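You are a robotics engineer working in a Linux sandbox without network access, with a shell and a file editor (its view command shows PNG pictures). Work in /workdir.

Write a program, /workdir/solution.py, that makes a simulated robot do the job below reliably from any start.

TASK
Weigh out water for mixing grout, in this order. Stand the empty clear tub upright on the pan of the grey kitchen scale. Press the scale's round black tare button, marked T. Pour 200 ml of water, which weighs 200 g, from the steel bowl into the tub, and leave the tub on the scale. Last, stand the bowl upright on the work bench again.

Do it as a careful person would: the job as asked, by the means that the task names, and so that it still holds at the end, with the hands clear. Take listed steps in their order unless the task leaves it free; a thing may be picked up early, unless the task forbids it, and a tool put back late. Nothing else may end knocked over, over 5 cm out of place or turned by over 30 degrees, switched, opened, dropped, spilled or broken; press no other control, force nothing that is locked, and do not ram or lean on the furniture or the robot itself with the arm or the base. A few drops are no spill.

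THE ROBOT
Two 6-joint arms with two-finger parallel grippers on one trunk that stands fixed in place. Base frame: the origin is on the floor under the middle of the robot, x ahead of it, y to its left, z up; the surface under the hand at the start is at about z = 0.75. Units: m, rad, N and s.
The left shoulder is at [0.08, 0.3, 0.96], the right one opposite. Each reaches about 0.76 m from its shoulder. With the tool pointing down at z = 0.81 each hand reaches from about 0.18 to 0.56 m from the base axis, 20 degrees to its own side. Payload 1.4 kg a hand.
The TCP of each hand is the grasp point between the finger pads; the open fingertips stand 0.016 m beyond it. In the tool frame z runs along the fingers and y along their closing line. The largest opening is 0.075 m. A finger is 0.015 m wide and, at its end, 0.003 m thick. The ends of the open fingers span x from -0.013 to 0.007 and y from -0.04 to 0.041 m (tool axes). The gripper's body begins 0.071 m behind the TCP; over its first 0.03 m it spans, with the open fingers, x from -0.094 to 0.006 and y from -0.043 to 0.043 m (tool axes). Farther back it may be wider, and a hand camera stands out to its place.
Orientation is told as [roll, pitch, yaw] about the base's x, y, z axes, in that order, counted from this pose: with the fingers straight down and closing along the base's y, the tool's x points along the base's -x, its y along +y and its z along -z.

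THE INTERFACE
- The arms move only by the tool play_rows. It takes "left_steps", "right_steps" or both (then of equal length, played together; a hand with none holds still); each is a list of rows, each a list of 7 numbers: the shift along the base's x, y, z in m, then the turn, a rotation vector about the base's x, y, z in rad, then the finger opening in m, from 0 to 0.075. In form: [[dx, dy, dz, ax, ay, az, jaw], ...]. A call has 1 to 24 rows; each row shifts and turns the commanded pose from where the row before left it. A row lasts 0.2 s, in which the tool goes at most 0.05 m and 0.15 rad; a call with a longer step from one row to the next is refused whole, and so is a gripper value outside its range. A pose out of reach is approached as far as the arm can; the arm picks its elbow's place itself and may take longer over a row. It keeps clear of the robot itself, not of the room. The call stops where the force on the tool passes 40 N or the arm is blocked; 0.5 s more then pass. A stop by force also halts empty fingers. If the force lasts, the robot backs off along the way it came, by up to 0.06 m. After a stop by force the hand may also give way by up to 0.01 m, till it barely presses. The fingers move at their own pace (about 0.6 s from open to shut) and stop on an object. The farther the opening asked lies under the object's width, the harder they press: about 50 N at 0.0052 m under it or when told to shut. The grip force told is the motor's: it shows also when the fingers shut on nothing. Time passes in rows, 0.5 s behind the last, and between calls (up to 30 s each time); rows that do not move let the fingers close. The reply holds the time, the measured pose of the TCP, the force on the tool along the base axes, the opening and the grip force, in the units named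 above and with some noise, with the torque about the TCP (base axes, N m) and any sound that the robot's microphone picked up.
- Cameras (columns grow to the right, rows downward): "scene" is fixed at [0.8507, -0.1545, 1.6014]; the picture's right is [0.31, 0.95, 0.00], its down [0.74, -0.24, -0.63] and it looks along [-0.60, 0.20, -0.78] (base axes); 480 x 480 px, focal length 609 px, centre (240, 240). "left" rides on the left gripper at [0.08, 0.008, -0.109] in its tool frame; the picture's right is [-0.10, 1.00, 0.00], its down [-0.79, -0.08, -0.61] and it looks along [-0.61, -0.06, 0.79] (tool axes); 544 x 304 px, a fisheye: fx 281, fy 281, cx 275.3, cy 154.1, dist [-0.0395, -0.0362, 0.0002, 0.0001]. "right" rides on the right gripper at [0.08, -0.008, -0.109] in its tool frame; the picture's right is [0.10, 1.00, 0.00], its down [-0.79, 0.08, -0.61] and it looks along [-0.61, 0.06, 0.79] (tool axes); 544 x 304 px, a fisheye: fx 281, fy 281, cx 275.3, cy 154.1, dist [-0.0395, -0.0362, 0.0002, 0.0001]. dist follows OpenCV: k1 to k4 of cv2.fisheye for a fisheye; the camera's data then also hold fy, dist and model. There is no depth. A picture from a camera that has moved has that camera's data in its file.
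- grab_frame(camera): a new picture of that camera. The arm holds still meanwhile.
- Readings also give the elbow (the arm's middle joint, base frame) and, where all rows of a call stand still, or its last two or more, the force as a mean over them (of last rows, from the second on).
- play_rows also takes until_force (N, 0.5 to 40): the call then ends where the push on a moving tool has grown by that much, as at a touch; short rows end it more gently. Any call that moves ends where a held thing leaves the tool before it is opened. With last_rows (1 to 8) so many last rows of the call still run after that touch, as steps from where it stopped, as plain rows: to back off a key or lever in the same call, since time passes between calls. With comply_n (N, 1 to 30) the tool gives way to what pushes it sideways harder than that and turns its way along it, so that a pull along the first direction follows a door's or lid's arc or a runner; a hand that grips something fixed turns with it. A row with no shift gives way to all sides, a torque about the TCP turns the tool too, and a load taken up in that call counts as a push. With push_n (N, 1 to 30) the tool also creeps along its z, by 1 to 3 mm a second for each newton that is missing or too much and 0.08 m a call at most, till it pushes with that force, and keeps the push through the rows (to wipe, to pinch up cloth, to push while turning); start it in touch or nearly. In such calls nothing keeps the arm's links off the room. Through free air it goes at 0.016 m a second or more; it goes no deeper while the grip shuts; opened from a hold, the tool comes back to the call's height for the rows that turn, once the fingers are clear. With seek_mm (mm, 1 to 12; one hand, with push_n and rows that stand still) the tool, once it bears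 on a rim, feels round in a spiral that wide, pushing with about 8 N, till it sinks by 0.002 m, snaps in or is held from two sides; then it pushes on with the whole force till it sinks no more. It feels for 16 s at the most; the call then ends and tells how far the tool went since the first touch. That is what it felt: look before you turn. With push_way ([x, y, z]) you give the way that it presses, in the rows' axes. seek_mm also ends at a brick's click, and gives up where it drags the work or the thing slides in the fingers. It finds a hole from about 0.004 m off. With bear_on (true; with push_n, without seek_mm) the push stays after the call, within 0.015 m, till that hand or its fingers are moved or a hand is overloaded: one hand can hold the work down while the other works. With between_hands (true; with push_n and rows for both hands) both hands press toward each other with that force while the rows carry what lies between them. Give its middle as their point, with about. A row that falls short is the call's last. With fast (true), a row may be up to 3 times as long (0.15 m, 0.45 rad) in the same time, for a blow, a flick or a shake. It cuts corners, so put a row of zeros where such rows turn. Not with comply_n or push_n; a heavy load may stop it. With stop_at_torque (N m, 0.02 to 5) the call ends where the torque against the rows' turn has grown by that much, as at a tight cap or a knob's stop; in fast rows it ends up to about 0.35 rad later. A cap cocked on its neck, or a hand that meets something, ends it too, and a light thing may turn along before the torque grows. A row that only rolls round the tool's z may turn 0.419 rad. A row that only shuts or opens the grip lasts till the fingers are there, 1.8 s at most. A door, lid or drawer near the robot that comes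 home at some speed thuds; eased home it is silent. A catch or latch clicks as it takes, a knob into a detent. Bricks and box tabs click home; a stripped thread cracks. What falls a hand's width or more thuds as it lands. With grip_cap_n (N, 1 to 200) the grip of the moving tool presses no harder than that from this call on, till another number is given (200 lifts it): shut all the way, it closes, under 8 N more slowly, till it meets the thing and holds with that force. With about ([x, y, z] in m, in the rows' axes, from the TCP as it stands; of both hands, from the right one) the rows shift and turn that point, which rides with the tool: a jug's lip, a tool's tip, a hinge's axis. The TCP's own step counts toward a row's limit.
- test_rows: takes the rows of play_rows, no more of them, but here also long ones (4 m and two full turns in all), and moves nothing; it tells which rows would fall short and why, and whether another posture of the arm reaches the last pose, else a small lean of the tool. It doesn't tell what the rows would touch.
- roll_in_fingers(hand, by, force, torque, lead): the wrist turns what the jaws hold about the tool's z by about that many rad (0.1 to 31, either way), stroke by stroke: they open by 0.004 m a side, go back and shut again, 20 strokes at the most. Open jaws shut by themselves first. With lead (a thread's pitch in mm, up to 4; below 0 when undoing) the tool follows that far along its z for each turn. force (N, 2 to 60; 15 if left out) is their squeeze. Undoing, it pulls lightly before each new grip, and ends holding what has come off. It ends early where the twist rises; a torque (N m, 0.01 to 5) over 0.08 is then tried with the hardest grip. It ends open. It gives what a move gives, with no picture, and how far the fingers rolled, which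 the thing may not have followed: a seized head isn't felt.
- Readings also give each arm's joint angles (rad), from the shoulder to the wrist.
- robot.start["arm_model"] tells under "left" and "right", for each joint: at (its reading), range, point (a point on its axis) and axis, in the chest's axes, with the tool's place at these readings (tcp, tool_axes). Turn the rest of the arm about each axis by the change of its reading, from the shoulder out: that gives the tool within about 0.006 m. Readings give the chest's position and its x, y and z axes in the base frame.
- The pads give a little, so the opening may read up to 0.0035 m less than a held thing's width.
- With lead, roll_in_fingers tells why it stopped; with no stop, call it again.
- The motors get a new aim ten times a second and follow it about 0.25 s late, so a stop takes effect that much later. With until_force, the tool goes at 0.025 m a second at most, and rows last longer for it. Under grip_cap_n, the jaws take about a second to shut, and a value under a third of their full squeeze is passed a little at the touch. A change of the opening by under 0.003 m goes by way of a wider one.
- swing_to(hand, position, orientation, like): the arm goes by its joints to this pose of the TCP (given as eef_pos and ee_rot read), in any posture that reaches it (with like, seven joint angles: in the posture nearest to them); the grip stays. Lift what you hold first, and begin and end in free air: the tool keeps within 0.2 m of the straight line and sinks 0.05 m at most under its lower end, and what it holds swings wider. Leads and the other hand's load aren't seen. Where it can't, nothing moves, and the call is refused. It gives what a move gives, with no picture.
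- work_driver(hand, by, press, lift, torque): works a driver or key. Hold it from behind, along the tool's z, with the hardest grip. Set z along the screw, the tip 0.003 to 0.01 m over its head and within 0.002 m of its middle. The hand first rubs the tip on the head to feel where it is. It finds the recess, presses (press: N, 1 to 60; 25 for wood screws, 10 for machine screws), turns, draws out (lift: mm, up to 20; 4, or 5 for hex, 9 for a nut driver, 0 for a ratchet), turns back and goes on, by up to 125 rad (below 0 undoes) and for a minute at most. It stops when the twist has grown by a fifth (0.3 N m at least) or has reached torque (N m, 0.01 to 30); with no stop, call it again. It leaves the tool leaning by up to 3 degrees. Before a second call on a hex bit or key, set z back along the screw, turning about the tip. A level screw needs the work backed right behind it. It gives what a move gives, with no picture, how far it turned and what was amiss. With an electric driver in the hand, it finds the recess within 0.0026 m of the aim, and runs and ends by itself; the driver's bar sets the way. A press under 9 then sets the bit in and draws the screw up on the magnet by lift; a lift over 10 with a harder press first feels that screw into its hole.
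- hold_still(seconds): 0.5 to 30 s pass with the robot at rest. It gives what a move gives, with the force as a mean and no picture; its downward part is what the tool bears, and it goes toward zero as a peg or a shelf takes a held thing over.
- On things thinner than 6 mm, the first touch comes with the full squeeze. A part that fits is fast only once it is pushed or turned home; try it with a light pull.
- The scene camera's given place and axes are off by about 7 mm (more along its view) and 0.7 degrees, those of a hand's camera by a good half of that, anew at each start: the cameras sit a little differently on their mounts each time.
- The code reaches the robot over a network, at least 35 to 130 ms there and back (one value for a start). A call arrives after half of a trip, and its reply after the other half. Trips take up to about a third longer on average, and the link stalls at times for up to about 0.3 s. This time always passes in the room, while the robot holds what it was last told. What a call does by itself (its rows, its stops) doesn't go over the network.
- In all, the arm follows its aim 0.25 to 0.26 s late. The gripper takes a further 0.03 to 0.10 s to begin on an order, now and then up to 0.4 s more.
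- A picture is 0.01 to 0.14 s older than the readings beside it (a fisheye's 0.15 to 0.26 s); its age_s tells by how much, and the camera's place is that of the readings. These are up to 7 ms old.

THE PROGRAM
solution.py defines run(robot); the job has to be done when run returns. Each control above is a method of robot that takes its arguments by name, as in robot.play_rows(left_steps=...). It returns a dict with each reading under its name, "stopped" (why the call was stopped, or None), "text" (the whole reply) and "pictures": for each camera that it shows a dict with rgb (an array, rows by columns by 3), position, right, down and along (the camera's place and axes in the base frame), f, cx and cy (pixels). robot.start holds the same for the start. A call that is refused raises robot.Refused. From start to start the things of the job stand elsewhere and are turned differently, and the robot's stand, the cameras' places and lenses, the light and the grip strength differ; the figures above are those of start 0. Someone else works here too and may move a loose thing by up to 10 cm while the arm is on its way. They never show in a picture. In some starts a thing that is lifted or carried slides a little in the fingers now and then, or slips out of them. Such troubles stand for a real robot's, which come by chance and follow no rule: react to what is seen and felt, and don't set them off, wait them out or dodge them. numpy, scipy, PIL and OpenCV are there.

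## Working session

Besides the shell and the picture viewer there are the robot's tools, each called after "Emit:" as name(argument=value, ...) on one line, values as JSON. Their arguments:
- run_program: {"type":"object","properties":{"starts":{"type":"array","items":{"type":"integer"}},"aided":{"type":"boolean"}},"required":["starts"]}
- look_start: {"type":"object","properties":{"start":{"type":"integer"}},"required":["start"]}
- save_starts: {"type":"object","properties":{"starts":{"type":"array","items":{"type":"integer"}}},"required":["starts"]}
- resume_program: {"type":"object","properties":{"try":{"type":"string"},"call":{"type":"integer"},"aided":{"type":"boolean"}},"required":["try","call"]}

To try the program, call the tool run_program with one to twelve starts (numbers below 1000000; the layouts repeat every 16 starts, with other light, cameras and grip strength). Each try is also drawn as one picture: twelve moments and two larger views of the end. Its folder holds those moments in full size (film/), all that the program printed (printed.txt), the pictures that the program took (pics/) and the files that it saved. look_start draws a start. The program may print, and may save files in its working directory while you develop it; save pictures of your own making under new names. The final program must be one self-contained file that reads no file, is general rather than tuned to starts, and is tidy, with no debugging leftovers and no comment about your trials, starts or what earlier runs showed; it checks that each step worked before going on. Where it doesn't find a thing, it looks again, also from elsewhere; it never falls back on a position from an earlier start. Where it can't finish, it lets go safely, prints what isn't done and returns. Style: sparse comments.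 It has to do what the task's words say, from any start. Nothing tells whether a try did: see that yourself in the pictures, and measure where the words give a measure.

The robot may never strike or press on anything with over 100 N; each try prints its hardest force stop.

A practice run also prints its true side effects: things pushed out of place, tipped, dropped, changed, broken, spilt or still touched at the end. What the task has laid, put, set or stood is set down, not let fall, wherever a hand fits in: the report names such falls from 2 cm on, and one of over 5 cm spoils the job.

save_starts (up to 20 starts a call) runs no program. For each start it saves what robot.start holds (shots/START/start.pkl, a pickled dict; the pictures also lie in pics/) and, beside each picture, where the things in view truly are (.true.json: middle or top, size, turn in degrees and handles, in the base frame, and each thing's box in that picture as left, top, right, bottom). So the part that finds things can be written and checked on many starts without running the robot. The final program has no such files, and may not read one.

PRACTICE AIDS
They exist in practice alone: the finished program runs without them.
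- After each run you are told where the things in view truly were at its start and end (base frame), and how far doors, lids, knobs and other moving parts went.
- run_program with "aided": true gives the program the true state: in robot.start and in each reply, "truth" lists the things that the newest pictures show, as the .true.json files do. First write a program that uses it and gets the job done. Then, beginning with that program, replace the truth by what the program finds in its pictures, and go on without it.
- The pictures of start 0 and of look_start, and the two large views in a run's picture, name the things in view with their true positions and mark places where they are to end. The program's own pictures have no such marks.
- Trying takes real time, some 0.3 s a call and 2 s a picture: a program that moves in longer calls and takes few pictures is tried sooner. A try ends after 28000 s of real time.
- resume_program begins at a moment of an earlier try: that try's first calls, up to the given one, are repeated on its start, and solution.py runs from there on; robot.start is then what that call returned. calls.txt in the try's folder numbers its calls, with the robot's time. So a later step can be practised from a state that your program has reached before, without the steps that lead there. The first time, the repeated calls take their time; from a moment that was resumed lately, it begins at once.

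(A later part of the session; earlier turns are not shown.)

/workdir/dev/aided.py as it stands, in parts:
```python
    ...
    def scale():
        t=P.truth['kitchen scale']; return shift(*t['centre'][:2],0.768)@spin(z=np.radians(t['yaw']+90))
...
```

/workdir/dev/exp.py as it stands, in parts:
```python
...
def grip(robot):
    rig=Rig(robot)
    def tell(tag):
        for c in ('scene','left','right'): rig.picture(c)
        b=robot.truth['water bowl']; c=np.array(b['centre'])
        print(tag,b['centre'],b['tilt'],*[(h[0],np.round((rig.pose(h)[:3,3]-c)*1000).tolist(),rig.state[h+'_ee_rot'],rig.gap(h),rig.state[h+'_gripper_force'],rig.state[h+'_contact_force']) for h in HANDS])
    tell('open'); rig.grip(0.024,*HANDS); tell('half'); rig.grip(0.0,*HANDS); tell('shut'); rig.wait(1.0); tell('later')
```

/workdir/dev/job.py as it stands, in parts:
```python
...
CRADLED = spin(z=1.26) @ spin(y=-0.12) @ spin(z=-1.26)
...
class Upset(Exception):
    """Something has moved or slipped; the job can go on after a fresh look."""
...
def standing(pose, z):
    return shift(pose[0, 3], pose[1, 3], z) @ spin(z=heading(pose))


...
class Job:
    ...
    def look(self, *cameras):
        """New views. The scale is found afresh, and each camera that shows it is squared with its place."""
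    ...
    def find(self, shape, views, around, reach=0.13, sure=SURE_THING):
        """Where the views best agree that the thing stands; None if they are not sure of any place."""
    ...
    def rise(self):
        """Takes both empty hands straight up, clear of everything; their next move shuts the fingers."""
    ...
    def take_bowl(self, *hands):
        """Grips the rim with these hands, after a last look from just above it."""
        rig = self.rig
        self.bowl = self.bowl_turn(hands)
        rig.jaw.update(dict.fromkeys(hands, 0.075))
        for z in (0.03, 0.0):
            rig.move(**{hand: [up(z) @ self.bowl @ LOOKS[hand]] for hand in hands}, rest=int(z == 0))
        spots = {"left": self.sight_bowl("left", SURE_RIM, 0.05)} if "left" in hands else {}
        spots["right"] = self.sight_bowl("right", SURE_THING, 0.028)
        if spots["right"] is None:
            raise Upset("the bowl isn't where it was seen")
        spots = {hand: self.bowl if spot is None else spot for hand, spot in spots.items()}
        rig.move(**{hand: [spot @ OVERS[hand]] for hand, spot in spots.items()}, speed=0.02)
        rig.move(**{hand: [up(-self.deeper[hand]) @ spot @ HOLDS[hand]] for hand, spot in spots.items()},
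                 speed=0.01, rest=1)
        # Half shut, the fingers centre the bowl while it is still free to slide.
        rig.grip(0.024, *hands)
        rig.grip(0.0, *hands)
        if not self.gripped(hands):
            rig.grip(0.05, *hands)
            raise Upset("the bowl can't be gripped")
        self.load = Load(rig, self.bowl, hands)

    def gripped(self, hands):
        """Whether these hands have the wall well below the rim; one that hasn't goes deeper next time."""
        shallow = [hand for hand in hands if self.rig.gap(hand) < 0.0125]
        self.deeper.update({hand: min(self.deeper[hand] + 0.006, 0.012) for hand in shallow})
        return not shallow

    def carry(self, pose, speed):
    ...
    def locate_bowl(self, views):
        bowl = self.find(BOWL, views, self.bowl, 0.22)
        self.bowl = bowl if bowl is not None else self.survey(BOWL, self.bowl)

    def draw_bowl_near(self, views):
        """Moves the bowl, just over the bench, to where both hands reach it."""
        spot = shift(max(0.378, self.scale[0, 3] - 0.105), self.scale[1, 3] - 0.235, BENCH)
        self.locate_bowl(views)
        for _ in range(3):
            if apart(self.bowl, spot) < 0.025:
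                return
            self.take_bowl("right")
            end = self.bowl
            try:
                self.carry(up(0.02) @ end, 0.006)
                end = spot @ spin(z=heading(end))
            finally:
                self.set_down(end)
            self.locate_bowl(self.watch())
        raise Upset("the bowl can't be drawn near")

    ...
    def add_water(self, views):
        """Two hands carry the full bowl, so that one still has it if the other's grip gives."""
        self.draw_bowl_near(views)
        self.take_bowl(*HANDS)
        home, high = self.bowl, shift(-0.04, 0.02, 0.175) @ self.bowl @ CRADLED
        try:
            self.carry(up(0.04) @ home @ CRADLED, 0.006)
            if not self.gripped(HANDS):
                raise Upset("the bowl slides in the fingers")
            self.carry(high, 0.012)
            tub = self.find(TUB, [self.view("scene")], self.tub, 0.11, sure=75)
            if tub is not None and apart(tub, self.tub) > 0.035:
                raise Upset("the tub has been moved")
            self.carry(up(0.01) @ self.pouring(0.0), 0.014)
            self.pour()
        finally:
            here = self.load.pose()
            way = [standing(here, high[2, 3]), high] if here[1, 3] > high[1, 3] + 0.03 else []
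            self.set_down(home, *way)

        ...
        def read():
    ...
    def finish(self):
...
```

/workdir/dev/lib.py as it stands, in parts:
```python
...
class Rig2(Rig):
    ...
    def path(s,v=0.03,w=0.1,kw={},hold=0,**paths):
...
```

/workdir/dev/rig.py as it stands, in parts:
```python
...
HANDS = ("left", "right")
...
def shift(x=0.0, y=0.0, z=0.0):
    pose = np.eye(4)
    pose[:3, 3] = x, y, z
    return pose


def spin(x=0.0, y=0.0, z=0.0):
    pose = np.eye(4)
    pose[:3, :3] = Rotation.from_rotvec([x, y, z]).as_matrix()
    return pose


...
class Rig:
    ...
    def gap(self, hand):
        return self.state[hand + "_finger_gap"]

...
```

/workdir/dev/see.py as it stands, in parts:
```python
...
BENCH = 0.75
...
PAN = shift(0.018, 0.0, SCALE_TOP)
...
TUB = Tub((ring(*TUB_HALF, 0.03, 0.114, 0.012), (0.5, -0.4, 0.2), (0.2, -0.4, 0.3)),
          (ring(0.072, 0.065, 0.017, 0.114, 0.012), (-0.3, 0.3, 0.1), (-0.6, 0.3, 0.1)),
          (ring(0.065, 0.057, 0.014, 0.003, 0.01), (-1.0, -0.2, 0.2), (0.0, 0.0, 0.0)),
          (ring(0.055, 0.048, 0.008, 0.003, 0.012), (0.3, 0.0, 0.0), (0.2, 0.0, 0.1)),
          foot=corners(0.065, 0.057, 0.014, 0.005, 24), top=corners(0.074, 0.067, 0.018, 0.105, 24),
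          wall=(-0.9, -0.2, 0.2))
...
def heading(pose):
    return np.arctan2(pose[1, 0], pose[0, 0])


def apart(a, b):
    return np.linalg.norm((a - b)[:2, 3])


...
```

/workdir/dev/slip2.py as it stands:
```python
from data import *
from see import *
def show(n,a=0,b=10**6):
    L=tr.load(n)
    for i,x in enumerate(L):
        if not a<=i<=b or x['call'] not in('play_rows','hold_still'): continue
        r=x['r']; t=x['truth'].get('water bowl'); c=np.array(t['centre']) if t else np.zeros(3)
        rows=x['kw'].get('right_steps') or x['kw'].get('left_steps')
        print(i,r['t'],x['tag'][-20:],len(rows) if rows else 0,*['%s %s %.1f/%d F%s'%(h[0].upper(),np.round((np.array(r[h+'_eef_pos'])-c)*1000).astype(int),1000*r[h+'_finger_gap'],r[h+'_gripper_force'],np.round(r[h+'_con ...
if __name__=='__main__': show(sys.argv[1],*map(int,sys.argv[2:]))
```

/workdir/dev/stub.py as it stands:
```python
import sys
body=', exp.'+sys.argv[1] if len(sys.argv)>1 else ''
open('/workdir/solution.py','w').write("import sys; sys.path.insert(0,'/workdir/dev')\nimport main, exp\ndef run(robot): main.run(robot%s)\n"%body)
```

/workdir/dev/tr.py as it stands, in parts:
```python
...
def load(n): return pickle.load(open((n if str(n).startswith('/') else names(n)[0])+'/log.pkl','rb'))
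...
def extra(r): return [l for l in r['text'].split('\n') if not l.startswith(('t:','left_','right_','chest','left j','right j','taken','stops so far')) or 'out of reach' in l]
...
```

```bash
cd /workdir; python - <<'E'
p='dev/job.py'; s=open(p).read()
def sub(a,b):
    global s
    assert s.count(a)==1,a
    s=s.replace(a,b)
sub('''            rig.grip(0.05, *hands)
            raise Upset("the bowl can't be gripped")''','''            rig.grip(0.07, *hands)
            raise Upset("the bowl can't be gripped")''')
sub('''        """Whether these hands have the wall well below the rim; one that hasn't goes deeper next time."""
        shallow = [hand for hand in hands if self.rig.gap(hand) < 0.0125]
        self.deeper.update({hand: min(self.deeper[hand] + 0.006, 0.012) for hand in shallow})
        return not shallow
''','''        """Whether these hands have the wall, neither by its lip nor jammed; one that hasn't tries another depth."""
        amiss = [hand for hand in hands if not 0.0125 <= self.rig.gap(hand) <= 0.026]
        for hand in amiss:
            more = 0.006 if self.rig.gap(hand) < 0.0125 else -0.006
            self.deeper[hand] = np.clip(self.deeper[hand] + more, -0.012, 0.012)
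        return not amiss
''')
sub('''    def draw_bowl_near(self, views):
        """Moves the bowl, just over the bench, to where both hands reach it."""
        spot = shift(max(0.378, self.scale[0, 3] - 0.105), self.scale[1, 3] - 0.235, BENCH)
        self.locate_bowl(views)
        for _ in range(3):
            if apart(self.bowl, spot) < 0.025:
                return
''','''    def draw_bowl_near(self, views):
        """Moves the bowl, just over the bench, to a spot where both hands reach it, and tells that spot."""
        spot = shift(max(0.378, self.scale[0, 3] - 0.105), self.scale[1, 3] - 0.235, BENCH)
        self.locate_bowl(views)
        for _ in range(3):
            if apart(self.bowl, spot) < 0.025:
                return spot
''')
sub('''        self.draw_bowl_near(views)
        self.take_bowl(*HANDS)
        home, high = self.bowl, shift(-0.04, 0.02, 0.175) @ self.bowl @ CRADLED
''','''        spot = self.draw_bowl_near(views)
        self.take_bowl(*HANDS)
        home, high = self.bowl, shift(-0.04, 0.04, 0.175) @ spot @ spin(z=heading(self.bowl)) @ CRADLED
''')
sub('''            way = [standing(here, high[2, 3]), high] if here[1, 3] > high[1, 3] + 0.03 else []
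''','''            over_tub = here[1, 3] > high[1, 3] + 0.02 and here[2, 3] > BENCH + 0.08
            way = [standing(here, high[2, 3]), high] if over_tub else []
''')
open(p,'w').write(s)
E
cat >> dev/exp.py <<'E'
def jam(robot):
    job=Job(robot); rig=job.rig
    rig.grip(0.024,*HANDS); rig.grip(0.0,*HANDS); print([rig.gap(h) for h in HANDS],job.gripped(HANDS),job.deeper)
    rig.grip(0.07,*HANDS); job.rise()
    views=job.look('scene','left','right'); job.tub=job.find(TUB,views,job.scale@PAN); job.tared=True
    job.finish()
E
python dev/stub.py jam; diff dev/job.py dev/old/job_v3.py
```

```text
350c350
<             rig.grip(0.07, *hands)
---
>             rig.grip(0.05, *hands)
355,360c355,358
<         """Whether these hands have the wall, neither by its lip nor jammed; one that hasn't tries another depth."""
<         amiss = [hand for hand in hands if not 0.0125 <= self.rig.gap(hand) <= 0.026]
<         for hand in amiss:
<             more = 0.006 if self.rig.gap(hand) < 0.0125 else -0.006
<             self.deeper[hand] = np.clip(self.deeper[hand] + more, -0.012, 0.012)
<         return not amiss
---
>         """Whether these hands have the wall well below the rim; one that hasn't goes deeper next time."""
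>         shallow = [hand for hand in hands if self.rig.gap(hand) < 0.0125]
>         self.deeper.update({hand: min(self.deeper[hand] + 0.006, 0.012) for hand in shallow})
>         return not shallow
386c384
<         """Moves the bowl, just over the bench, to a spot where both hands reach it, and tells that spot."""
---
>         """Moves the bowl, just over the bench, to where both hands reach it."""
391c389
<                 return spot
---
>                 return
411c409
<         spot = self.draw_bowl_near(views)
---
>         self.draw_bowl_near(views)
413c411
<         home, high = self.bowl, shift(-0.04, 0.04, 0.175) @ spot @ spin(z=heading(self.bowl)) @ CRADLED
---
>         home, high = self.bowl, shift(-0.04, 0.02, 0.175) @ self.bowl @ CRADLED
426,427c424
<             over_tub = here[1, 3] > high[1, 3] + 0.02 and here[2, 3] > BENCH + 0.08
<             way = [standing(here, high[2, 3]), high] if over_tub else []
---
>             way = [standing(here, high[2, 3]), high] if here[1, 3] > high[1, 3] + 0.03 else []
```

Emit:
resume_program(try="049_start5015", call=69, aided=true)

```text
start 5015: the program ran to its end; ended at 822 s after 639 calls; force stops 6, the hardest at 40 N; side effects: none; picture: runs/054_start5015/film.png
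truly, at the start (base frame, m): reject tub middle [0.396, 0.247, 0.808], turned 101.0 degrees; kitchen scale pan top [0.488, -0.07, 0.768], turned -90.0 degrees; kitchen scale tare button middle [0.384, -0.125, 0.769], slid to -0.0 (shut 0.0, open 0.002); water bowl middle [0.391, -0.335, 0.795], turned 73.0 degrees; work bench top [0.648, 0.137, 0.75], turned -90.0 degrees; kitchen scale middle [0.47, -0.07, 0.759], turned -90.0 degrees; sponge middle [0.615, -0.425, 0.766]; mosaic sample board middle [0.645, -0.255, 0.756], turned -90.0 degrees; red cover mould middle [0.718, 0.235, 0.754], turned -90.0 degrees; marble tile middle [0.687, 0.489, 0.756], turned 97.0 degrees; marble tile middle [0.681, 0.54, 0.756], turned 7.0 degrees; marble tile middle [0.738, 0.495, 0.756], turned 97.0 degrees; marble tile middle [0.675, 0.591, 0.756], turned -83.0 degrees; marble tile middle [0.731, 0.546, 0.756], turned 97.0 degrees
truly, at the end (base frame, m): reject tub middle [0.486, -0.066, 0.826], turned 91.0 degrees; kitchen scale pan top [0.488, -0.07, 0.768], turned -90.0 degrees; kitchen scale tare button middle [0.384, -0.125, 0.769], slid to -0.0 (shut 0.0, open 0.002); water bowl middle [0.381, -0.31, 0.795], turned -11.0 degrees; work bench top [0.648, 0.137, 0.75], turned -90.0 degrees; kitchen scale middle [0.47, -0.07, 0.759], turned -90.0 degrees; sponge middle [0.615, -0.425, 0.766]; mosaic sample board middle [0.645, -0.255, 0.756], turned -90.0 degrees
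truly, parts that move: kitchen scale tare button slides from 0 (shut) to 2 (open) mm: -0 at the start, -0 to -0 on the way, -0 at the end
[0.0435, 0.0201] False {'left': np.float64(-0.006), 'right': 0.0}
Not done: pouring 200 g (the bowl isn't where it was seen).
```

```bash
cd /workdir; python dev/slip2.py 54 0 110 2>&1 | cut -c1-260; python - <<'E'
import sys; sys.path.insert(0,'/workdir/dev')
import tr
L=tr.load(54)
for i,x in enumerate(L):
    if x['call']=='note' and x['tag']=='upset': print(i,x['what'])
    if x['call']=='play_rows' and tr.extra(x['r']): print(i,x['r']['t'],x['tag'][-25:],[l[:150] for l in tr.extra(x['r'])])
E
```

```text
1 106.2  1 L [-88 -47  24] 44.0/55 F[-2  6  2] R [ 18 -79  -2] 24.7/1 F[1 1 4] [ 0.364 -0.296  0.798] 5
2 107.3  1 L [-90 -46  26] 43.5/54 F[-1  6  2] R [ 17 -78   0] 20.1/55 F[-2 -3  4] [ 0.365 -0.296  0.797] 4
3 108.5  1 L [-90 -50  32] 69.9/0 F[ 0 -2  3] R [ 16 -90   0] 70.2/0 F[0 0 2] [ 0.368 -0.296  0.795] 1
4 110.7 rise 8 L [-90 -45 155] 69.9/0 F[-4 11 -1] R [ 10 -89 147] 70.2/0 F[-1  2 -3] [ 0.369 -0.296  0.795] 0
5 113.7 rise 12 L [-79 295 172] 0.2/37 F[ 2 -5  0] R [ 11 -89 147] 70.2/0 F[ 0  1 -2] [ 0.369 -0.296  0.795] 0
13 120.7 work.stand_tub.watch 11 L [ 13 434 167] 0.2/37 F[-3  2  0] R [-24  13 231] 0.1/40 F[-3  0 -1] [ 0.369 -0.296  0.795] 0
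21 125.3 finish.work.watch 2 L [ 13 434 167] 0.2/37 F[-4  2 -2] R [-24  13 232] 0.1/39 F[-3  0 -2] [ 0.369 -0.296  0.795] 0
31 131.5 .add_water.take_bowl 19 L [-62 110 129] 74.6/0 F[-6 11 -3] R [-21 -88 125] 74.3/0 F[0 1 2] [ 0.369 -0.296  0.795] 0
32 132.7 .add_water.take_bowl 3 L [-62 107 103] 74.6/0 F[-1  0  2] R [-22 -88  94] 74.3/0 F[0 2 2] [ 0.369 -0.296  0.795] 0
37 135.5 .add_water.take_bowl 7 L [-92 -21  94] 74.6/0 F[ 4 -6  1] R [  8 -91  58] 74.3/0 F[ 3 -2  0] [ 0.369 -0.296  0.795] 0
38 137.9 .add_water.take_bowl 9 L [-88 -27  32] 74.6/0 F[-1  1  1] R [ 10 -81  -7] 74.3/0 F[ 0 -1  2] [ 0.369 -0.296  0.795] 0
39 139.1 .add_water.take_bowl 1 L [-89 -41  25] 40.2/55 F[0 1 2] R [ 19 -77  -3] 25.0/4 F[-1  2  7] [ 0.366 -0.283  0.798] 6
40 140.1 .add_water.take_bowl 1 L [-90 -41  25] 40.0/55 F[-1  4  1] R [ 18 -76  -3] 20.4/55 F[ 0 -1  8] [ 0.366 -0.283  0.798] 6
41 141.3 .add_water.take_bowl 1 L [-89 -39  30] 70.0/0 F[ 1 -1  1] R [  8 -90  -9] 70.3/0 F[0 0 1] [ 0.37  -0.285  0.795] 0
43 143.8 stand_tub.watch.rise 9 L [-88 -35 141] 70.0/0 F[-3  6 -2] R [  6 -91 145] 70.3/0 F[ 1  1 -3] [ 0.37  -0.285  0.795] 0
44 146.6 stand_tub.watch.rise 11 L [-79 283 175] 0.0/42 F[ 4 -5  1] R [  6 -91 145] 70.3/0 F[ 0  1 -2] [ 0.37  -0.285  0.795] 0
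45 149.4 work.stand_tub.watch 11 L [ 13 422 168] 0.0/42 F[-6  2 -3] R [-26   3 230] 0.4/42 F[-3 -1 -2] [ 0.37  -0.285  0.795] 0
53 153.6 finish.work.watch 2 L [ 13 422 168] 0.0/42 F[-6  1 -1] R [-26   3 230] 0.4/42 F[-2  0 -1] [ 0.37  -0.285  0.795] 0
63 159.5 .add_water.take_bowl 19 L [-61 111 128] 74.9/0 F[-3  8 -2] R [-20 -88 123] 75.1/0 F[-2  1  0] [ 0.37  -0.285  0.795] 0
64 160.7 .add_water.take_bowl 3 L [-59 107 104] 74.9/0 F[0 0 2] R [-20 -88  93] 75.1/0 F[ 2 -1  2] [ 0.37  -0.285  0.795] 0
69 163.6 .add_water.take_bowl 7 L [-95 -21  94] 74.9/0 F[-3 12  0] R [  9 -88  59] 75.1/0 F[ 3 -1 -2] [ 0.37  -0.285  0.795] 0
70 166.0 .add_water.take_bowl 9 L [-89 -26  39] 74.9/0 F[ 0 -1  2] R [ 10 -80  -7] 75.1/0 F[ 0 -2  3] [ 0.37  -0.285  0.795] 0
71 167.4 .add_water.take_bowl 1 L [-97 -25  36] 24.6/0 F[0 0 2] R [  2 -77  -5] 24.5/0 F[0 0 3] [ 0.38  -0.285  0.795] 0
72 168.4 .add_water.take_bowl 1 L [-98 -19  37] 18.6/54 F[-4 10  3] R [  0 -77  -1] 16.3/54 F[ 1 -7  4] [ 0.388 -0.289  0.796] 3
73 170.6 work.add_water.carry 8 L [-100  -12   40] 16.4/55 F[-4  7 -1] R [ -6 -75  -1] 16.3/55 F[ 5 -2 -7] [ 0.375 -0.299  0.81 ] 3
74 172.4 work.add_water.carry 6 L [-101  -13   33] 15.6/55 F[0 2 0] R [ -4 -75  -1] 16.3/55 F[ 7 -5 -8] [ 0.383 -0.304  0.831] 3
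75 175.6 work.add_water.carry 13 L [-101   -9   32] 16.3/55 F[ 2 -4  0] R [ -3 -74   0] 16.3/55 F[ 2 -3 -8] [ 0.345 -0.288  0.96 ] 4
76 176.6 work.add_water.carry 2 L [-101   -9   29] 15.9/55 F[-2  3 -3] R [ -4 -74  -2] 16.3/55 F[ 5 -4 -5] [ 0.343 -0.281  0.97 ] 4
79 181.6 work.add_water.carry 19 L [-96 -28  28] 15.8/55 F[ 0 -3 -1] R [ 13 -75   5] 16.2/55 F[-1 -5 -6] [ 0.389 -0.037  0.984] 6
80 182.6 work.add_water.carry 2 L [-94 -28  30] 15.8/55 F[ -5   4 -10] R [ 14 -74   4] 16.2/55 F[-4 -2 -3] [ 0.386 -0.034  0.982] 5
81 186.2 _water.pour.tip.turn 15 L [-76 -34  59] 15.8/55 F[-9  7 -9] R [ 13 -73 -15] 16.2/54 F[-7 -3 -3] [ 0.372 -0.027  0.968] 28
82 187.2 add_water.pour.carry 2 L [-76 -34  60] 15.8/55 F[-8  6 -9] R [ 13 -73 -15] 16.2/54 F[-2 -2 -2] [ 0.372 -0.027  0.968] 28
83 188.4 add_water.pour.carry 3 L [-74 -32  61] 15.8/55 F[ 1 -4 -3] R [ 12 -73 -15] 16.2/55 F[-2 -3  0] [ 0.377 -0.033  0.961] 29
88 189.6 our.trickle.tip.turn 1 L [-73 -33  62] 15.8/55 F[ -9   6 -12] R [ 12 -74 -14] 16.2/55 F[-4 -3 -1] [ 0.378 -0.034  0.96 ] 30
91 190.6 our.trickle.tip.turn 1 L [-72 -33  64] 15.8/55 F[-10   7 -12] R [ 11 -74 -15] 16.2/54 F[-5 -4 -1] [ 0.378 -0.035  0.959] 32
94 191.6 our.trickle.tip.turn 1 L [-71 -33  64] 15.8/55 F[ -9   6 -11] R [ 11 -73 -17] 16.2/54 F[-5 -3 -1] [ 0.379 -0.035  0.961] 33
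97 192.6 our.trickle.tip.turn 1 L [-70 -34  64] 15.9/55 F[ -9   7 -12] R [ 11 -73 -17] 16.2/54 F[-1 -3  0] [ 0.379 -0.035  0.961] 33
100 193.6 our.trickle.tip.turn 1 L [-70 -33  64] 15.9/55 F[ -8   6 -10] R [ 11 -73 -17] 16.2/54 F[-3 -2  0] [ 0.38  -0.035  0.962] 33
103 194.6 our.trickle.tip.turn 1 L [-69 -34  65] 15.9/54 F[-2 -1 -5] R [ 11 -73 -17] 16.2/55 F[ 0 -3  1] [ 0.38  -0.034  0.963] 34
106 195.6 our.trickle.tip.turn 1 L [-67 -34  66] 15.9/54 F[-12   7 -12] R [ 10 -73 -18] 16.2/55 F[-1 -3  0] [ 0.379 -0.035  0.962] 35
109 196.6 our.trickle.tip.turn 1 L [-67 -34  66] 15.9/55 F[-12   9 -12] R [ 10 -73 -18] 16.2/55 F[-1 -3  1] [ 0.38  -0.035  0.962] 36
42 ["the bowl can't be gripped"]
136 206.3 ter.pour.trickle.tip.turn ['stopped in row 1 (left hand): the force on the tool passed its limit at 40 N (the readings are from after the stop); the commanded pose is now the mea']
147 ["the bowl can't be tilted further"]
270 300.8 ter.pour.trickle.tip.turn ['stopped in row 1 (left hand): the force on the tool passed its limit at 40 N (the readings are from after the stop); the commanded pose is now the mea']
281 ["the bowl can't be tilted further"]
431 423.5 ter.pour.trickle.tip.turn ['stopped in row 1 (left hand): the force on the tool passed its limit at 40 N (the readings are from after the stop); the commanded pose is now the mea']
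442 ["the bowl can't be tilted further"]
556 534.2 ter.pour.trickle.tip.turn ['stopped in row 1 (left hand): the force on the tool passed its limit at 40 N (the readings are from after the stop); the commanded pose is now the mea']
567 ["the bowl can't be tilted further"]
711 656.2 ter.pour.trickle.tip.turn ['stopped in row 1 (left hand): the force on the tool passed its limit at 40 N (the readings are from after the stop); the commanded pose is now the mea']
722 ["the bowl can't be tilted further"]
839 749.4 ter.pour.trickle.tip.turn ['stopped in row 1 (left hand): the force on the tool passed its limit at 40 N (the readings are from after the stop); the commanded pose is now the mea']
850 ["the bowl can't be tilted further"]
903 ["the bowl isn't where it was seen"]
```

View /workdir/runs/054_start5015/film.png

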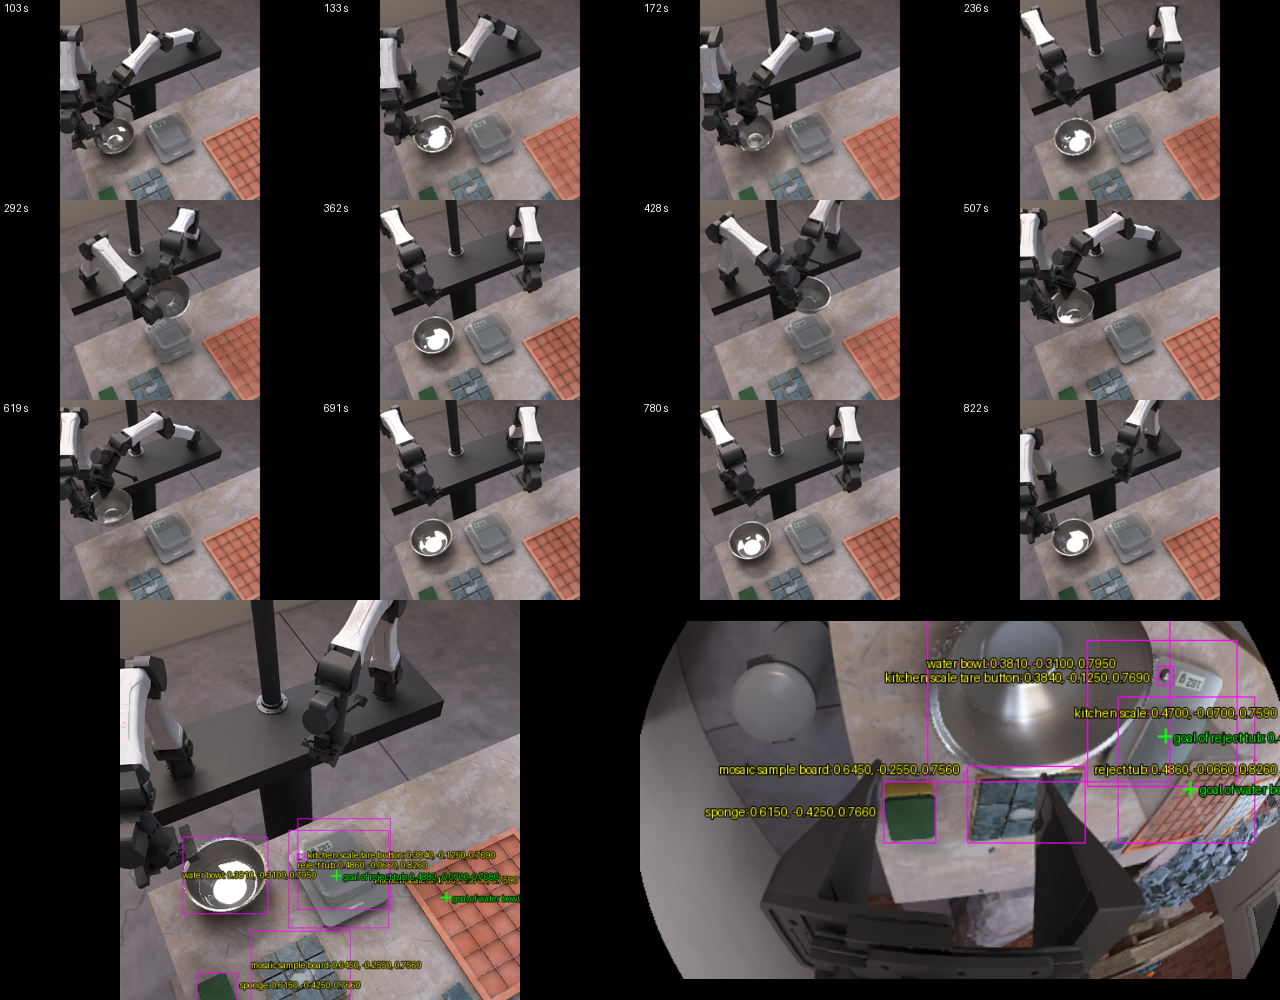

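```bash
cd /workdir; cat > dev/t62.py <<'E'
import sys; sys.path.insert(0,'/workdir/dev')
import tr, numpy as np, data
from rig import *
def show(n,a,b):
    L=tr.load(n); g=None
    for i,x in enumerate(L):
        if x['call']=='note' and x['tag']=='weigh': g=(x['what'][2],round(x['what'][3],3))
        if a<=i<=b and x['call'] in('play_rows','hold_still'):
            r=x['r']; t=x['truth']['water bowl']; rows=x['kw'].get('left_steps')
            print(i,r['t'],x['tag'][-16:],g,'tilt',t['tilt'],'L',r['left_eef_pos'],np.round(r['left_contact_force']).astype(int),r['left_moment'],np.delete(r['left_joint angles'],2),'R',np.round(r['right_contact_force']).astype(int),[l[:40] for l in tr.extra(r)])
if __name__=='__main__': show(sys.argv[1],int(sys.argv[2]),int(sys.argv[3]))
E
python dev/t62.py 54 79 141 | cut -c1-250; echo; python dev/t62.py 54 258 272 | cut -c1-250; echo; python dev/t62.py 54 825 841 | cut -c1-250; python - <<'E'
import sys; sys.path.insert(0,'/workdir/dev')
import tr
L=tr.load(54); print(L[136]['r']['text']); print(L[136]['kw'])
print(L[0]['r'].get('arm_model',{}).get('left',{}).get('range'))
E
```

```text
79 181.6 .add_water.carry None tilt 6 L [0.2933, -0.0654, 1.0124] [ 0 -3 -1] [-0.84, 0.12, 1.14] [ 0.998  0.014  1.899  0.356  1.456 -0.408] R [-1 -5 -6] []
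80 182.6 .add_water.carry None tilt 5 L [0.292, -0.0616, 1.0124] [ -5   4 -10] [-0.59, -0.04, 1.1] [ 0.99   0.014  1.883  0.394  1.436 -0.408] R [-4 -2 -3] []
81 186.2 er.pour.tip.turn None tilt 28 L [0.2963, -0.0606, 1.0274] [-9  7 -9] [-0.19, -0.02, 0.78] [ 0.857  0.403  1.201  1.115  1.134 -0.333] R [-7 -3 -3] []
82 187.2 water.pour.carry None tilt 28 L [0.2964, -0.0606, 1.0275] [-8  6 -9] [-0.33, -0.28, 0.71] [ 0.857  0.403  1.201  1.115  1.134 -0.333] R [-2 -2 -2] []
83 188.4 water.pour.carry None tilt 29 L [0.3029, -0.0652, 1.0221] [ 1 -4 -3] [-0.2, -0.32, 0.71] [ 0.846  0.436  1.178  1.108  1.114 -0.342] R [-2 -3  0] []
88 189.6 trickle.tip.turn (0, 0.51) tilt 30 L [0.3051, -0.067, 1.0223] [ -9   6 -12] [-0.07, -0.17, 0.61] [ 0.84   0.463  1.14   1.133  1.098 -0.34 ] R [-4 -3 -1] []
91 190.6 trickle.tip.turn (0, 0.54) tilt 32 L [0.3064, -0.0681, 1.0229] [-10   7 -12] [-0.05, -0.23, 0.59] [ 0.833  0.503  1.075  1.185  1.08  -0.342] R [-5 -4 -1] []
94 191.6 trickle.tip.turn (5, 0.57) tilt 33 L [0.3084, -0.0681, 1.0246] [ -9   6 -11] [-0.04, -0.05, 0.6] [ 0.827  0.525  1.031  1.218  1.073 -0.346] R [-5 -3 -1] []
97 192.6 trickle.tip.turn (36, np.float64(0.588)) tilt 33 L [0.3094, -0.0685, 1.0254] [ -9   7 -12] [-0.23, -0.39, 0.61] [ 0.826  0.546  0.997  1.246  1.068 -0.349] R [-1 -3  0] []
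100 193.6 trickle.tip.turn (53, np.float64(0.599)) tilt 33 L [0.3103, -0.0682, 1.026] [ -8   6 -10] [-0.03, -0.3, 0.57] [ 0.822  0.55   0.988  1.251  1.068 -0.347] R [-3 -2  0] []
103 194.6 trickle.tip.turn (66, np.float64(0.604)) tilt 34 L [0.3113, -0.0684, 1.0279] [-2 -1 -5] [0.11, -0.4, 0.59] [ 0.82   0.578  0.934  1.297  1.061 -0.353] R [ 0 -3  1] []
106 195.6 trickle.tip.turn (80, np.float64(0.617)) tilt 35 L [0.3117, -0.0691, 1.0275] [-12   7 -12] [-0.13, -0.43, 0.57] [ 0.817  0.609  0.887  1.332  1.051 -0.354] R [-1 -3  0] []
109 196.6 trickle.tip.turn (97, np.float64(0.633)) tilt 36 L [0.3129, -0.0694, 1.0283] [-12   9 -12] [-0.05, -0.4, 0.45] [ 0.813  0.625  0.859  1.351  1.044 -0.353] R [-1 -3  1] []
112 197.6 trickle.tip.turn (115, np.float64(0.646)) tilt 37 L [0.3135, -0.0693, 1.0298] [-10   7 -12] [-0.12, -0.43, 0.59] [ 0.81   0.646  0.817  1.384  1.038 -0.356] R [ 0 -4  1] []
115 198.5 trickle.tip.turn (130, np.float64(0.657)) tilt 37 L [0.3143, -0.0698, 1.0304] [ -9   6 -10] [-0.08, -0.39, 0.51] [ 0.808  0.663  0.785  1.403  1.035 -0.354] R [ 0 -3  0] []
118 199.7 trickle.tip.turn (145, np.float64(0.67)) tilt 37 L [0.3175, -0.0738, 1.029] [-2  0 -7] [-0.14, -0.28, 0.53] [ 0.806  0.691  0.747  1.412  1.03  -0.356] R [-6 -4  0] []
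121 200.8 trickle.tip.turn (159, np.float64(0.683)) tilt 37 L [0.3199, -0.0759, 1.0289] [-3  0 -7] [-0.36, -0.96, 0.37] [ 0.806  0.702  0.731  1.41   1.026 -0.353] R [ 0 -5  1] []
124 201.8 trickle.tip.turn (167, np.float64(0.691)) tilt 37 L [0.3225, -0.0787, 1.0277] [-15  10 -17] [-0.67, -1.18, 0.34] [ 0.806  0.712  0.716  1.405  1.03  -0.347] R [ 1 -6  2] []
127 202.9 trickle.tip.turn (177, np.float64(0.699)) tilt 36 L [0.3244, -0.0806, 1.0274] [ -8   5 -11] [-0.77, -1.34, 0.37] [ 0.806  0.721  0.703  1.405  1.028 -0.349] R [ 2 -5  1] []
130 203.8 trickle.tip.turn (181, np.float64(0.703)) tilt 35 L [0.3285, -0.0846, 1.0256] [-20  15 -20] [-1.34, -1.96, 0.39] [ 0.805  0.738  0.681  1.396  1.028 -0.356] R [ 2 -9  0] []
133 204.8 trickle.tip.turn (180, np.float64(0.709)) tilt 36 L [0.3291, -0.0846, 1.0264] [ -7   3 -10] [-0.84, -1.58, 0.4] [ 0.803  0.742  0.674  1.4    1.026 -0.353] R [ 3 -7  2] []
136 206.3 trickle.tip.turn (161, np.float64(0.72)) tilt 35 L [0.3374, -0.095, 1.0198] [ 6 -8  4] [-0.74, -0.31, 0.24] [ 0.806  0.785  0.627  1.379  1.026 -0.34 ] R [ 2 -2 -1] ['stopped in row 1 (left hand): the force ']
137 208.4 _water.pour.turn (161, np.float64(0.72)) tilt 23 L [0.2986, -0.0644, 1.0331] [ 7 -8 -1] [0.02, 0.02, 0.87] [ 0.874  0.332  1.293  0.998  1.18  -0.321] R [6 0 3] []
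138 210.6 _water.pour.turn (161, np.float64(0.72)) tilt 6 L [0.2993, -0.0625, 1.0148] [ 5 -9 -2] [-0.36, 0.13, 1.23] [ 0.965  0.037  1.848  0.412  1.414 -0.389] R [6 2 2] []
139 211.6 d_water.set_down (161, np.float64(0.72)) tilt 6 L [0.302, -0.0603, 1.0153] [ 4 -5 -4] [-0.46, 0.06, 1.12] [ 0.958  0.035  1.85   0.412  1.415 -0.391] R [-2 -2 -1] []
140 212.6 d_water.set_down (161, np.float64(0.72)) tilt 6 L [0.301, -0.0589, 1.0059] [ 3 -5 -4] [-0.37, 0.07, 1.13] [ 0.963  0.023  1.906  0.354  1.426 -0.391] R [5 4 3] []
141 217.6 d_water.set_down (161, np.float64(0.72)) tilt 4 L [0.2424, -0.2897, 0.998] [-3  9 -7] [-0.18, 0.41, 1.31] [ 1.288  0.88   0.679  0.761  1.529 -0.421] R [0 4 0] []

258 296.7 trickle.tip.turn (179, 0.678) tilt 35 L [0.3211, -0.0741, 1.0358] [-16  12 -17] [-0.54, -0.96, -0.01] [ 0.796  0.686  0.735  1.408  1.009 -0.36 ] R [ 1 -6  1] []
261 297.7 trickle.tip.turn (179, 0.686) tilt 34 L [0.325, -0.0785, 1.0339] [-19  16 -20] [-0.96, -1.4, -0.11] [ 0.796  0.707  0.709  1.403  1.009 -0.356] R [ 1 -8  2] []
264 298.7 trickle.tip.turn (179, 0.694) tilt 34 L [0.3299, -0.0835, 1.0328] [-21  16 -22] [-1.16, -1.66, -0.04] [ 0.794  0.728  0.677  1.396  1.005 -0.354] R [ 2 -8  2] []
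267 299.6 trickle.tip.turn (179, 0.702) tilt 34 L [0.3297, -0.0842, 1.0338] [ -6   2 -10] [-0.82, -1.42, 0.08] [ 0.794  0.73   0.67   1.398  1.004 -0.349] R [ 2 -8  2] []
270 300.8 trickle.tip.turn (179, 0.71) tilt 33 L [0.3362, -0.0919, 1.0274] [ 8 -8  5] [-0.37, -0.15, 0.15] [ 0.798  0.766  0.639  1.382  1.007 -0.346] R [ 4 -2 -1] ['stopped in row 1 (left hand): the force ']
271 302.8 _water.pour.turn (179, 0.71) tilt 23 L [0.2966, -0.0616, 1.034] [-2  3 -8] [-0.26, 0.18, 0.41] [ 0.855  0.309  1.332  0.977  1.129 -0.321] R [4 1 3] []
272 305.0 _water.pour.turn (179, 0.71) tilt 7 L [0.2954, -0.0615, 1.0132] [ 5 -4 -1] [-0.47, 0.36, 0.73] [ 0.955  0.026  1.868  0.401  1.374 -0.374] R [7 2 2] []

827 745.1 trickle.tip.turn (182, 0.662) tilt 35 L [0.3184, -0.0742, 1.0455] [-10   7 -13] [0.14, 0.13, 0.37] [ 0.789  0.67   0.73   1.408  0.99  -0.312] R [-9 -3 -1] []
830 746.1 trickle.tip.turn (182, 0.67) tilt 34 L [0.3218, -0.0773, 1.0448] [-4  2 -9] [-0.23, -0.45, 0.27] [ 0.789  0.686  0.707  1.405  0.99  -0.311] R [-5 -6 -1] []
833 747.0 trickle.tip.turn (182, 0.678) tilt 33 L [0.3271, -0.0816, 1.0432] [-15  12 -18] [-0.55, -0.78, 0.24] [ 0.787  0.707  0.681  1.398  0.988 -0.312] R [-5 -6 -1] []
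836 748.0 trickle.tip.turn (182, 0.686) tilt 33 L [0.3308, -0.0846, 1.0428] [-16  12 -18] [-1.07, -1.28, 0.32] [ 0.785  0.721  0.66   1.395  0.988 -0.312] R [-4 -9 -1] []
839 749.4 trickle.tip.turn (182, 0.694) tilt 31 L [0.335, -0.0882, 1.0383] [-6  5 -7] [-0.26, 0.06, 0.13] [ 0.787  0.747  0.634  1.391  0.995 -0.302] R [ 0 -1 -2] ['stopped in row 1 (left hand): the force ']
840 751.4 _water.pour.turn (182, 0.694) tilt 22 L [0.2964, -0.0645, 1.0427] [ 8 -6  0] [0.21, 0.33, 0.55] [ 0.853  0.314  1.299  0.99   1.119 -0.283] R [ 3  0 -1] []
841 753.6 _water.pour.turn (182, 0.694) tilt 3 L [0.2882, -0.0648, 1.0217] [ 6 -8  2] [-0.06, 0.48, 0.72] [ 0.97   0.016  1.85   0.422  1.37  -0.372] R [4 1 0] []
t: 206.3
left_eef_pos: [0.3374, -0.095, 1.0198]
left_ee_rot: [-0.405, -0.506, -1.138]
left_contact_force: [6.5, -8.1, 3.9]
left_moment: [-0.74, -0.31, 0.24]
left_finger_gap: 0.0159
left_gripper_force: 55.1
left_joint angles: [0.806, 0.785, 0.0, 0.627, 1.379, 1.026, -0.34]
left_elbow: [0.2025, 0.1513, 1.1461]
right_eef_pos: [0.4166, -0.1353, 0.937]
right_ee_rot: [0.408, 0.014, -0.103]
right_contact_force: [2.3, -2.1, -1.0]
right_moment: [0.66, 0.39, -0.09]
right_finger_gap: 0.016
right_gripper_force: 55.2
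right_joint angles: [0.234, 0.501, 0.0, 1.426, 1.086, 1.182, 0.365]
right_elbow: [0.2035, -0.2654, 1.1914]
left joints allow a turn about the tool's z of: [1.745, -2.443]
right joints allow a turn about the tool's z of: [1.745, -1.222]
chest position: [0.0002, 0.0, 0.96]
chest axes: [[1.0, 0.0, -0.0001], [0.0, 1.0, 0.0001], [0.0001, -0.0001, 1.0]]
stops so far: 1, the hardest at 40 N
stopped in row 1 (left hand): the force on the tool passed its limit at 40 N (the readings are from after the stop); the commanded pose is now the measured one
{'left_steps': [[0.0, 0.0, 0.0, 0.005227814945007485, 0.01721919469800083, 0.0004114424055661181, 0.0]], 'right_steps': [[0.0, 0.0, 0.0, 0.005227814945007456, 0.01721919469800083, 0.0004114424055661645, 0.0]]}
[[-2.58309, 3.01942], [-1.53589, 2.05949], [0.0, 0.0], [0.03491, 3.05433], [-1.53589, 1.53589], [0.03491, 3.10669], [-2.05949, 2.05949]]
```

```bash
cd /workdir; python dev/t62.py 50 112 200 | cut -c1-250
```

```text
112 117.3 .add_water.carry None tilt 6 L [0.2954, -0.0776, 1.0107] [ 0 -2 -1] [-0.65, 0.16, 0.79] [ 1.     0.03   1.922  0.272  1.429 -0.415] R [-2 -3 -8] []
113 118.3 .add_water.carry None tilt 5 L [0.2947, -0.0703, 1.011] [-2  3 -7] [-0.73, 0.11, 0.75] [ 0.988  0.024  1.902  0.33   1.419 -0.41 ] R [-6 -4 -7] []
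114 121.9 er.pour.tip.turn None tilt 27 L [0.2953, -0.0655, 1.0255] [ -8   6 -10] [-0.24, -0.19, 0.47] [ 0.864  0.36   1.285  1.019  1.131 -0.319] R [-4 -2 -3] []
115 122.9 water.pour.carry None tilt 27 L [0.2953, -0.0655, 1.0256] [-7  5 -8] [-0.14, -0.15, 0.43] [ 0.864  0.36   1.285  1.019  1.131 -0.319] R [-2 -2 -2] []
116 124.2 water.pour.carry None tilt 28 L [0.3057, -0.0727, 1.02] [-3  1 -7] [-0.08, -0.23, 0.46] [ 0.85   0.417  1.227  1.028  1.11  -0.326] R [-3 -3 -1] []
121 125.3 trickle.tip.turn (0, 0.51) tilt 30 L [0.3074, -0.0751, 1.0203] [-10   7 -13] [-0.22, -0.32, 0.45] [ 0.843  0.447  1.183  1.058  1.087 -0.325] R [-2 -2  0] []
124 126.3 trickle.tip.turn (0, 0.54) tilt 31 L [0.3085, -0.0752, 1.0219] [-10   8 -12] [-0.27, -0.25, 0.38] [ 0.836  0.482  1.124  1.11   1.073 -0.326] R [-3 -2 -1] []
127 127.3 trickle.tip.turn (0, 0.57) tilt 33 L [0.3102, -0.0759, 1.0229] [-13  12 -15] [-0.45, -0.48, 0.28] [ 0.831  0.525  1.049  1.171  1.059 -0.332] R [-3 -4 -1] []
130 128.3 trickle.tip.turn (23, 0.6) tilt 34 L [0.3123, -0.0765, 1.0242] [ -7   6 -11] [-0.18, -0.25, 0.3] [ 0.824  0.546  1.014  1.196  1.052 -0.326] R [-3 -3 -1] []
133 129.2 trickle.tip.turn (51, np.float64(0.617)) tilt 34 L [0.3123, -0.0765, 1.0242] [ -7   6 -10] [-0.12, -0.24, 0.26] [ 0.824  0.546  1.014  1.196  1.052 -0.326] R [-2 -3  0] []
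136 130.2 trickle.tip.turn (68, np.float64(0.621)) tilt 34 L [0.3133, -0.0763, 1.0251] [-10   8 -11] [-0.17, -0.3, 0.36] [ 0.82   0.564  0.979  1.223  1.044 -0.332] R [-3 -3  0] []
139 131.2 trickle.tip.turn (79, np.float64(0.626)) tilt 35 L [0.314, -0.0765, 1.0261] [ -8   6 -10] [-0.12, -0.3, 0.27] [ 0.819  0.579  0.951  1.244  1.04  -0.332] R [-2 -2  0] []
142 132.1 trickle.tip.turn (93, np.float64(0.64)) tilt 35 L [0.3157, -0.0764, 1.0267] [-12   9 -14] [-0.12, -0.29, 0.34] [ 0.813  0.602  0.913  1.274  1.035 -0.332] R [ 2 -1  2] []
145 133.1 trickle.tip.turn (106, np.float64(0.656)) tilt 36 L [0.3157, -0.0769, 1.0269] [-13  10 -13] [-0.08, -0.47, 0.39] [ 0.813  0.614  0.89   1.292  1.03  -0.33 ] R [-4 -3  0] []
148 134.1 trickle.tip.turn (121, np.float64(0.671)) tilt 37 L [0.3179, -0.0775, 1.0278] [-2  1 -6] [0.05, -0.26, 0.25] [ 0.808  0.642  0.843  1.323  1.021 -0.333] R [ 1 -2  1] []
151 135.0 trickle.tip.turn (135, np.float64(0.685)) tilt 37 L [0.3182, -0.0784, 1.0288] [-10   7 -10] [0.13, -0.43, 0.37] [ 0.806  0.665  0.801  1.353  1.016 -0.33 ] R [-6 -3 -2] []
154 135.9 trickle.tip.turn (151, np.float64(0.699)) tilt 38 L [0.3179, -0.0789, 1.029] [-9  7 -9] [0.06, -0.3, 0.26] [ 0.806  0.667  0.796  1.354  1.012 -0.326] R [-5 -3 -1] []
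157 136.9 trickle.tip.turn (165, np.float64(0.71)) tilt 38 L [0.318, -0.079, 1.0297] [-8  6 -9] [0.1, -0.22, 0.24] [ 0.806  0.672  0.787  1.36   1.012 -0.323] R [-4 -2  0] []
160 137.8 trickle.tip.turn (175, np.float64(0.712)) tilt 38 L [0.318, -0.079, 1.0297] [ -7   6 -10] [0.07, -0.23, 0.24] [ 0.806  0.672  0.787  1.36   1.012 -0.323] R [-3 -3  0] []
163 139.0 trickle.tip.turn (181, np.float64(0.712)) tilt 38 L [0.3185, -0.079, 1.03] [-13  11 -13] [-0.12, -0.38, 0.26] [ 0.805  0.682  0.768  1.374  1.009 -0.326] R [-4 -2  0] []
166 140.0 trickle.tip.turn (186, np.float64(0.716)) tilt 38 L [0.3188, -0.0787, 1.0305] [ -8   6 -10] [0.08, -0.2, 0.18] [ 0.805  0.684  0.763  1.377  1.009 -0.325] R [-5 -2  0] []
169 140.9 trickle.tip.turn (190, np.float64(0.724)) tilt 39 L [0.3195, -0.0789, 1.0303] [ -9   7 -12] [0.11, -0.21, 0.24] [ 0.799  0.703  0.733  1.398  1.    -0.323] R [-3 -2  0] []
172 142.1 er.pour.tip.turn (196, np.float64(0.732)) tilt 34 L [0.3149, -0.0786, 1.0222] [ 5 -4  0] [-0.37, -0.39, 0.34] [ 0.822  0.579  0.965  1.225  1.047 -0.333] R [11 -2  3] []
173 144.7 k.add_water.pour (196, np.float64(0.732)) tilt 34 L [0.3156, -0.0789, 1.0225] [ 8 -7  2] [-0.16, -0.3, 0.38] [ 0.822  0.576  0.97   1.218  1.045 -0.333] R [ 7 -3  1] []
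176 145.8 er.pour.tip.turn (189, np.float64(0.612)) tilt 38 L [0.3188, -0.0783, 1.0298] [-12  10 -14] [0.1, -0.5, 0.23] [ 0.803  0.682  0.768  1.375  1.007 -0.33 ] R [-5 -3  0] []
179 146.8 trickle.tip.turn (189, np.float64(0.717)) tilt 38 L [0.3188, -0.0787, 1.0306] [-10   8 -11] [0.19, -0.2, 0.24] [ 0.801  0.693  0.747  1.389  1.004 -0.326] R [-4 -2  0] []
182 147.8 trickle.tip.turn (192, np.float64(0.725)) tilt 39 L [0.3189, -0.079, 1.0309] [-8  6 -9] [0.15, -0.17, 0.24] [ 0.801  0.693  0.747  1.388  1.004 -0.321] R [-4 -2  0] []
185 148.7 trickle.tip.turn (195, np.float64(0.728)) tilt 39 L [0.3189, -0.079, 1.0309] [-7  5 -9] [0.18, -0.14, 0.23] [ 0.801  0.693  0.747  1.388  1.004 -0.321] R [-4 -1  1] []
188 149.7 trickle.tip.turn (196, np.float64(0.73)) tilt 39 L [0.3189, -0.0792, 1.0312] [ -7   6 -10] [0.16, -0.12, 0.26] [ 0.801  0.7    0.735  1.396  1.004 -0.321] R [-4 -2  0] []
191 150.9 trickle.tip.turn (197, np.float64(0.732)) tilt 39 L [0.3215, -0.0824, 1.0309] [ 9 -8  3] [0.1, -0.48, 0.27] [ 0.801  0.719  0.702  1.403  0.998 -0.323] R [-4 -3 -1] []
194 152.3 er.pour.tip.turn (200, np.float64(0.736)) tilt 34 L [0.3159, -0.079, 1.0231] [ 2 -4 -2] [0.01, -0.28, 0.44] [ 0.82   0.574  0.974  1.213  1.044 -0.325] R [ 8 -1  3] []
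195 154.9 k.add_water.pour (200, np.float64(0.736)) tilt 34 L [0.3157, -0.079, 1.0232] [ 7 -6  1] [0.03, -0.17, 0.4] [ 0.82   0.574  0.974  1.213  1.044 -0.325] R [ 7 -2  3] []
198 156.5 _water.pour.turn (203, np.float64(0.616)) tilt 23 L [0.3048, -0.0756, 1.0237] [ 6 -6 -2] [-0.05, -0.06, 0.58] [ 0.873  0.335  1.346  0.901  1.155 -0.326] R [10  1  3] []
199 158.7 _water.pour.turn (203, np.float64(0.616)) tilt 5 L [0.3065, -0.0756, 1.0052] [ 3 -3 -2] [-0.57, -0.24, 0.75] [ 0.963  0.079  1.861  0.332  1.393 -0.41 ] R [8 2 2] []
200 159.7 d_water.set_down (203, np.float64(0.616)) tilt 5 L [0.3124, -0.0735, 1.0066] [-4  2 -7] [-0.13, 0.0, 0.84] [ 0.949  0.08   1.857  0.33   1.391 -0.421] R [-4  0 -1] []
```

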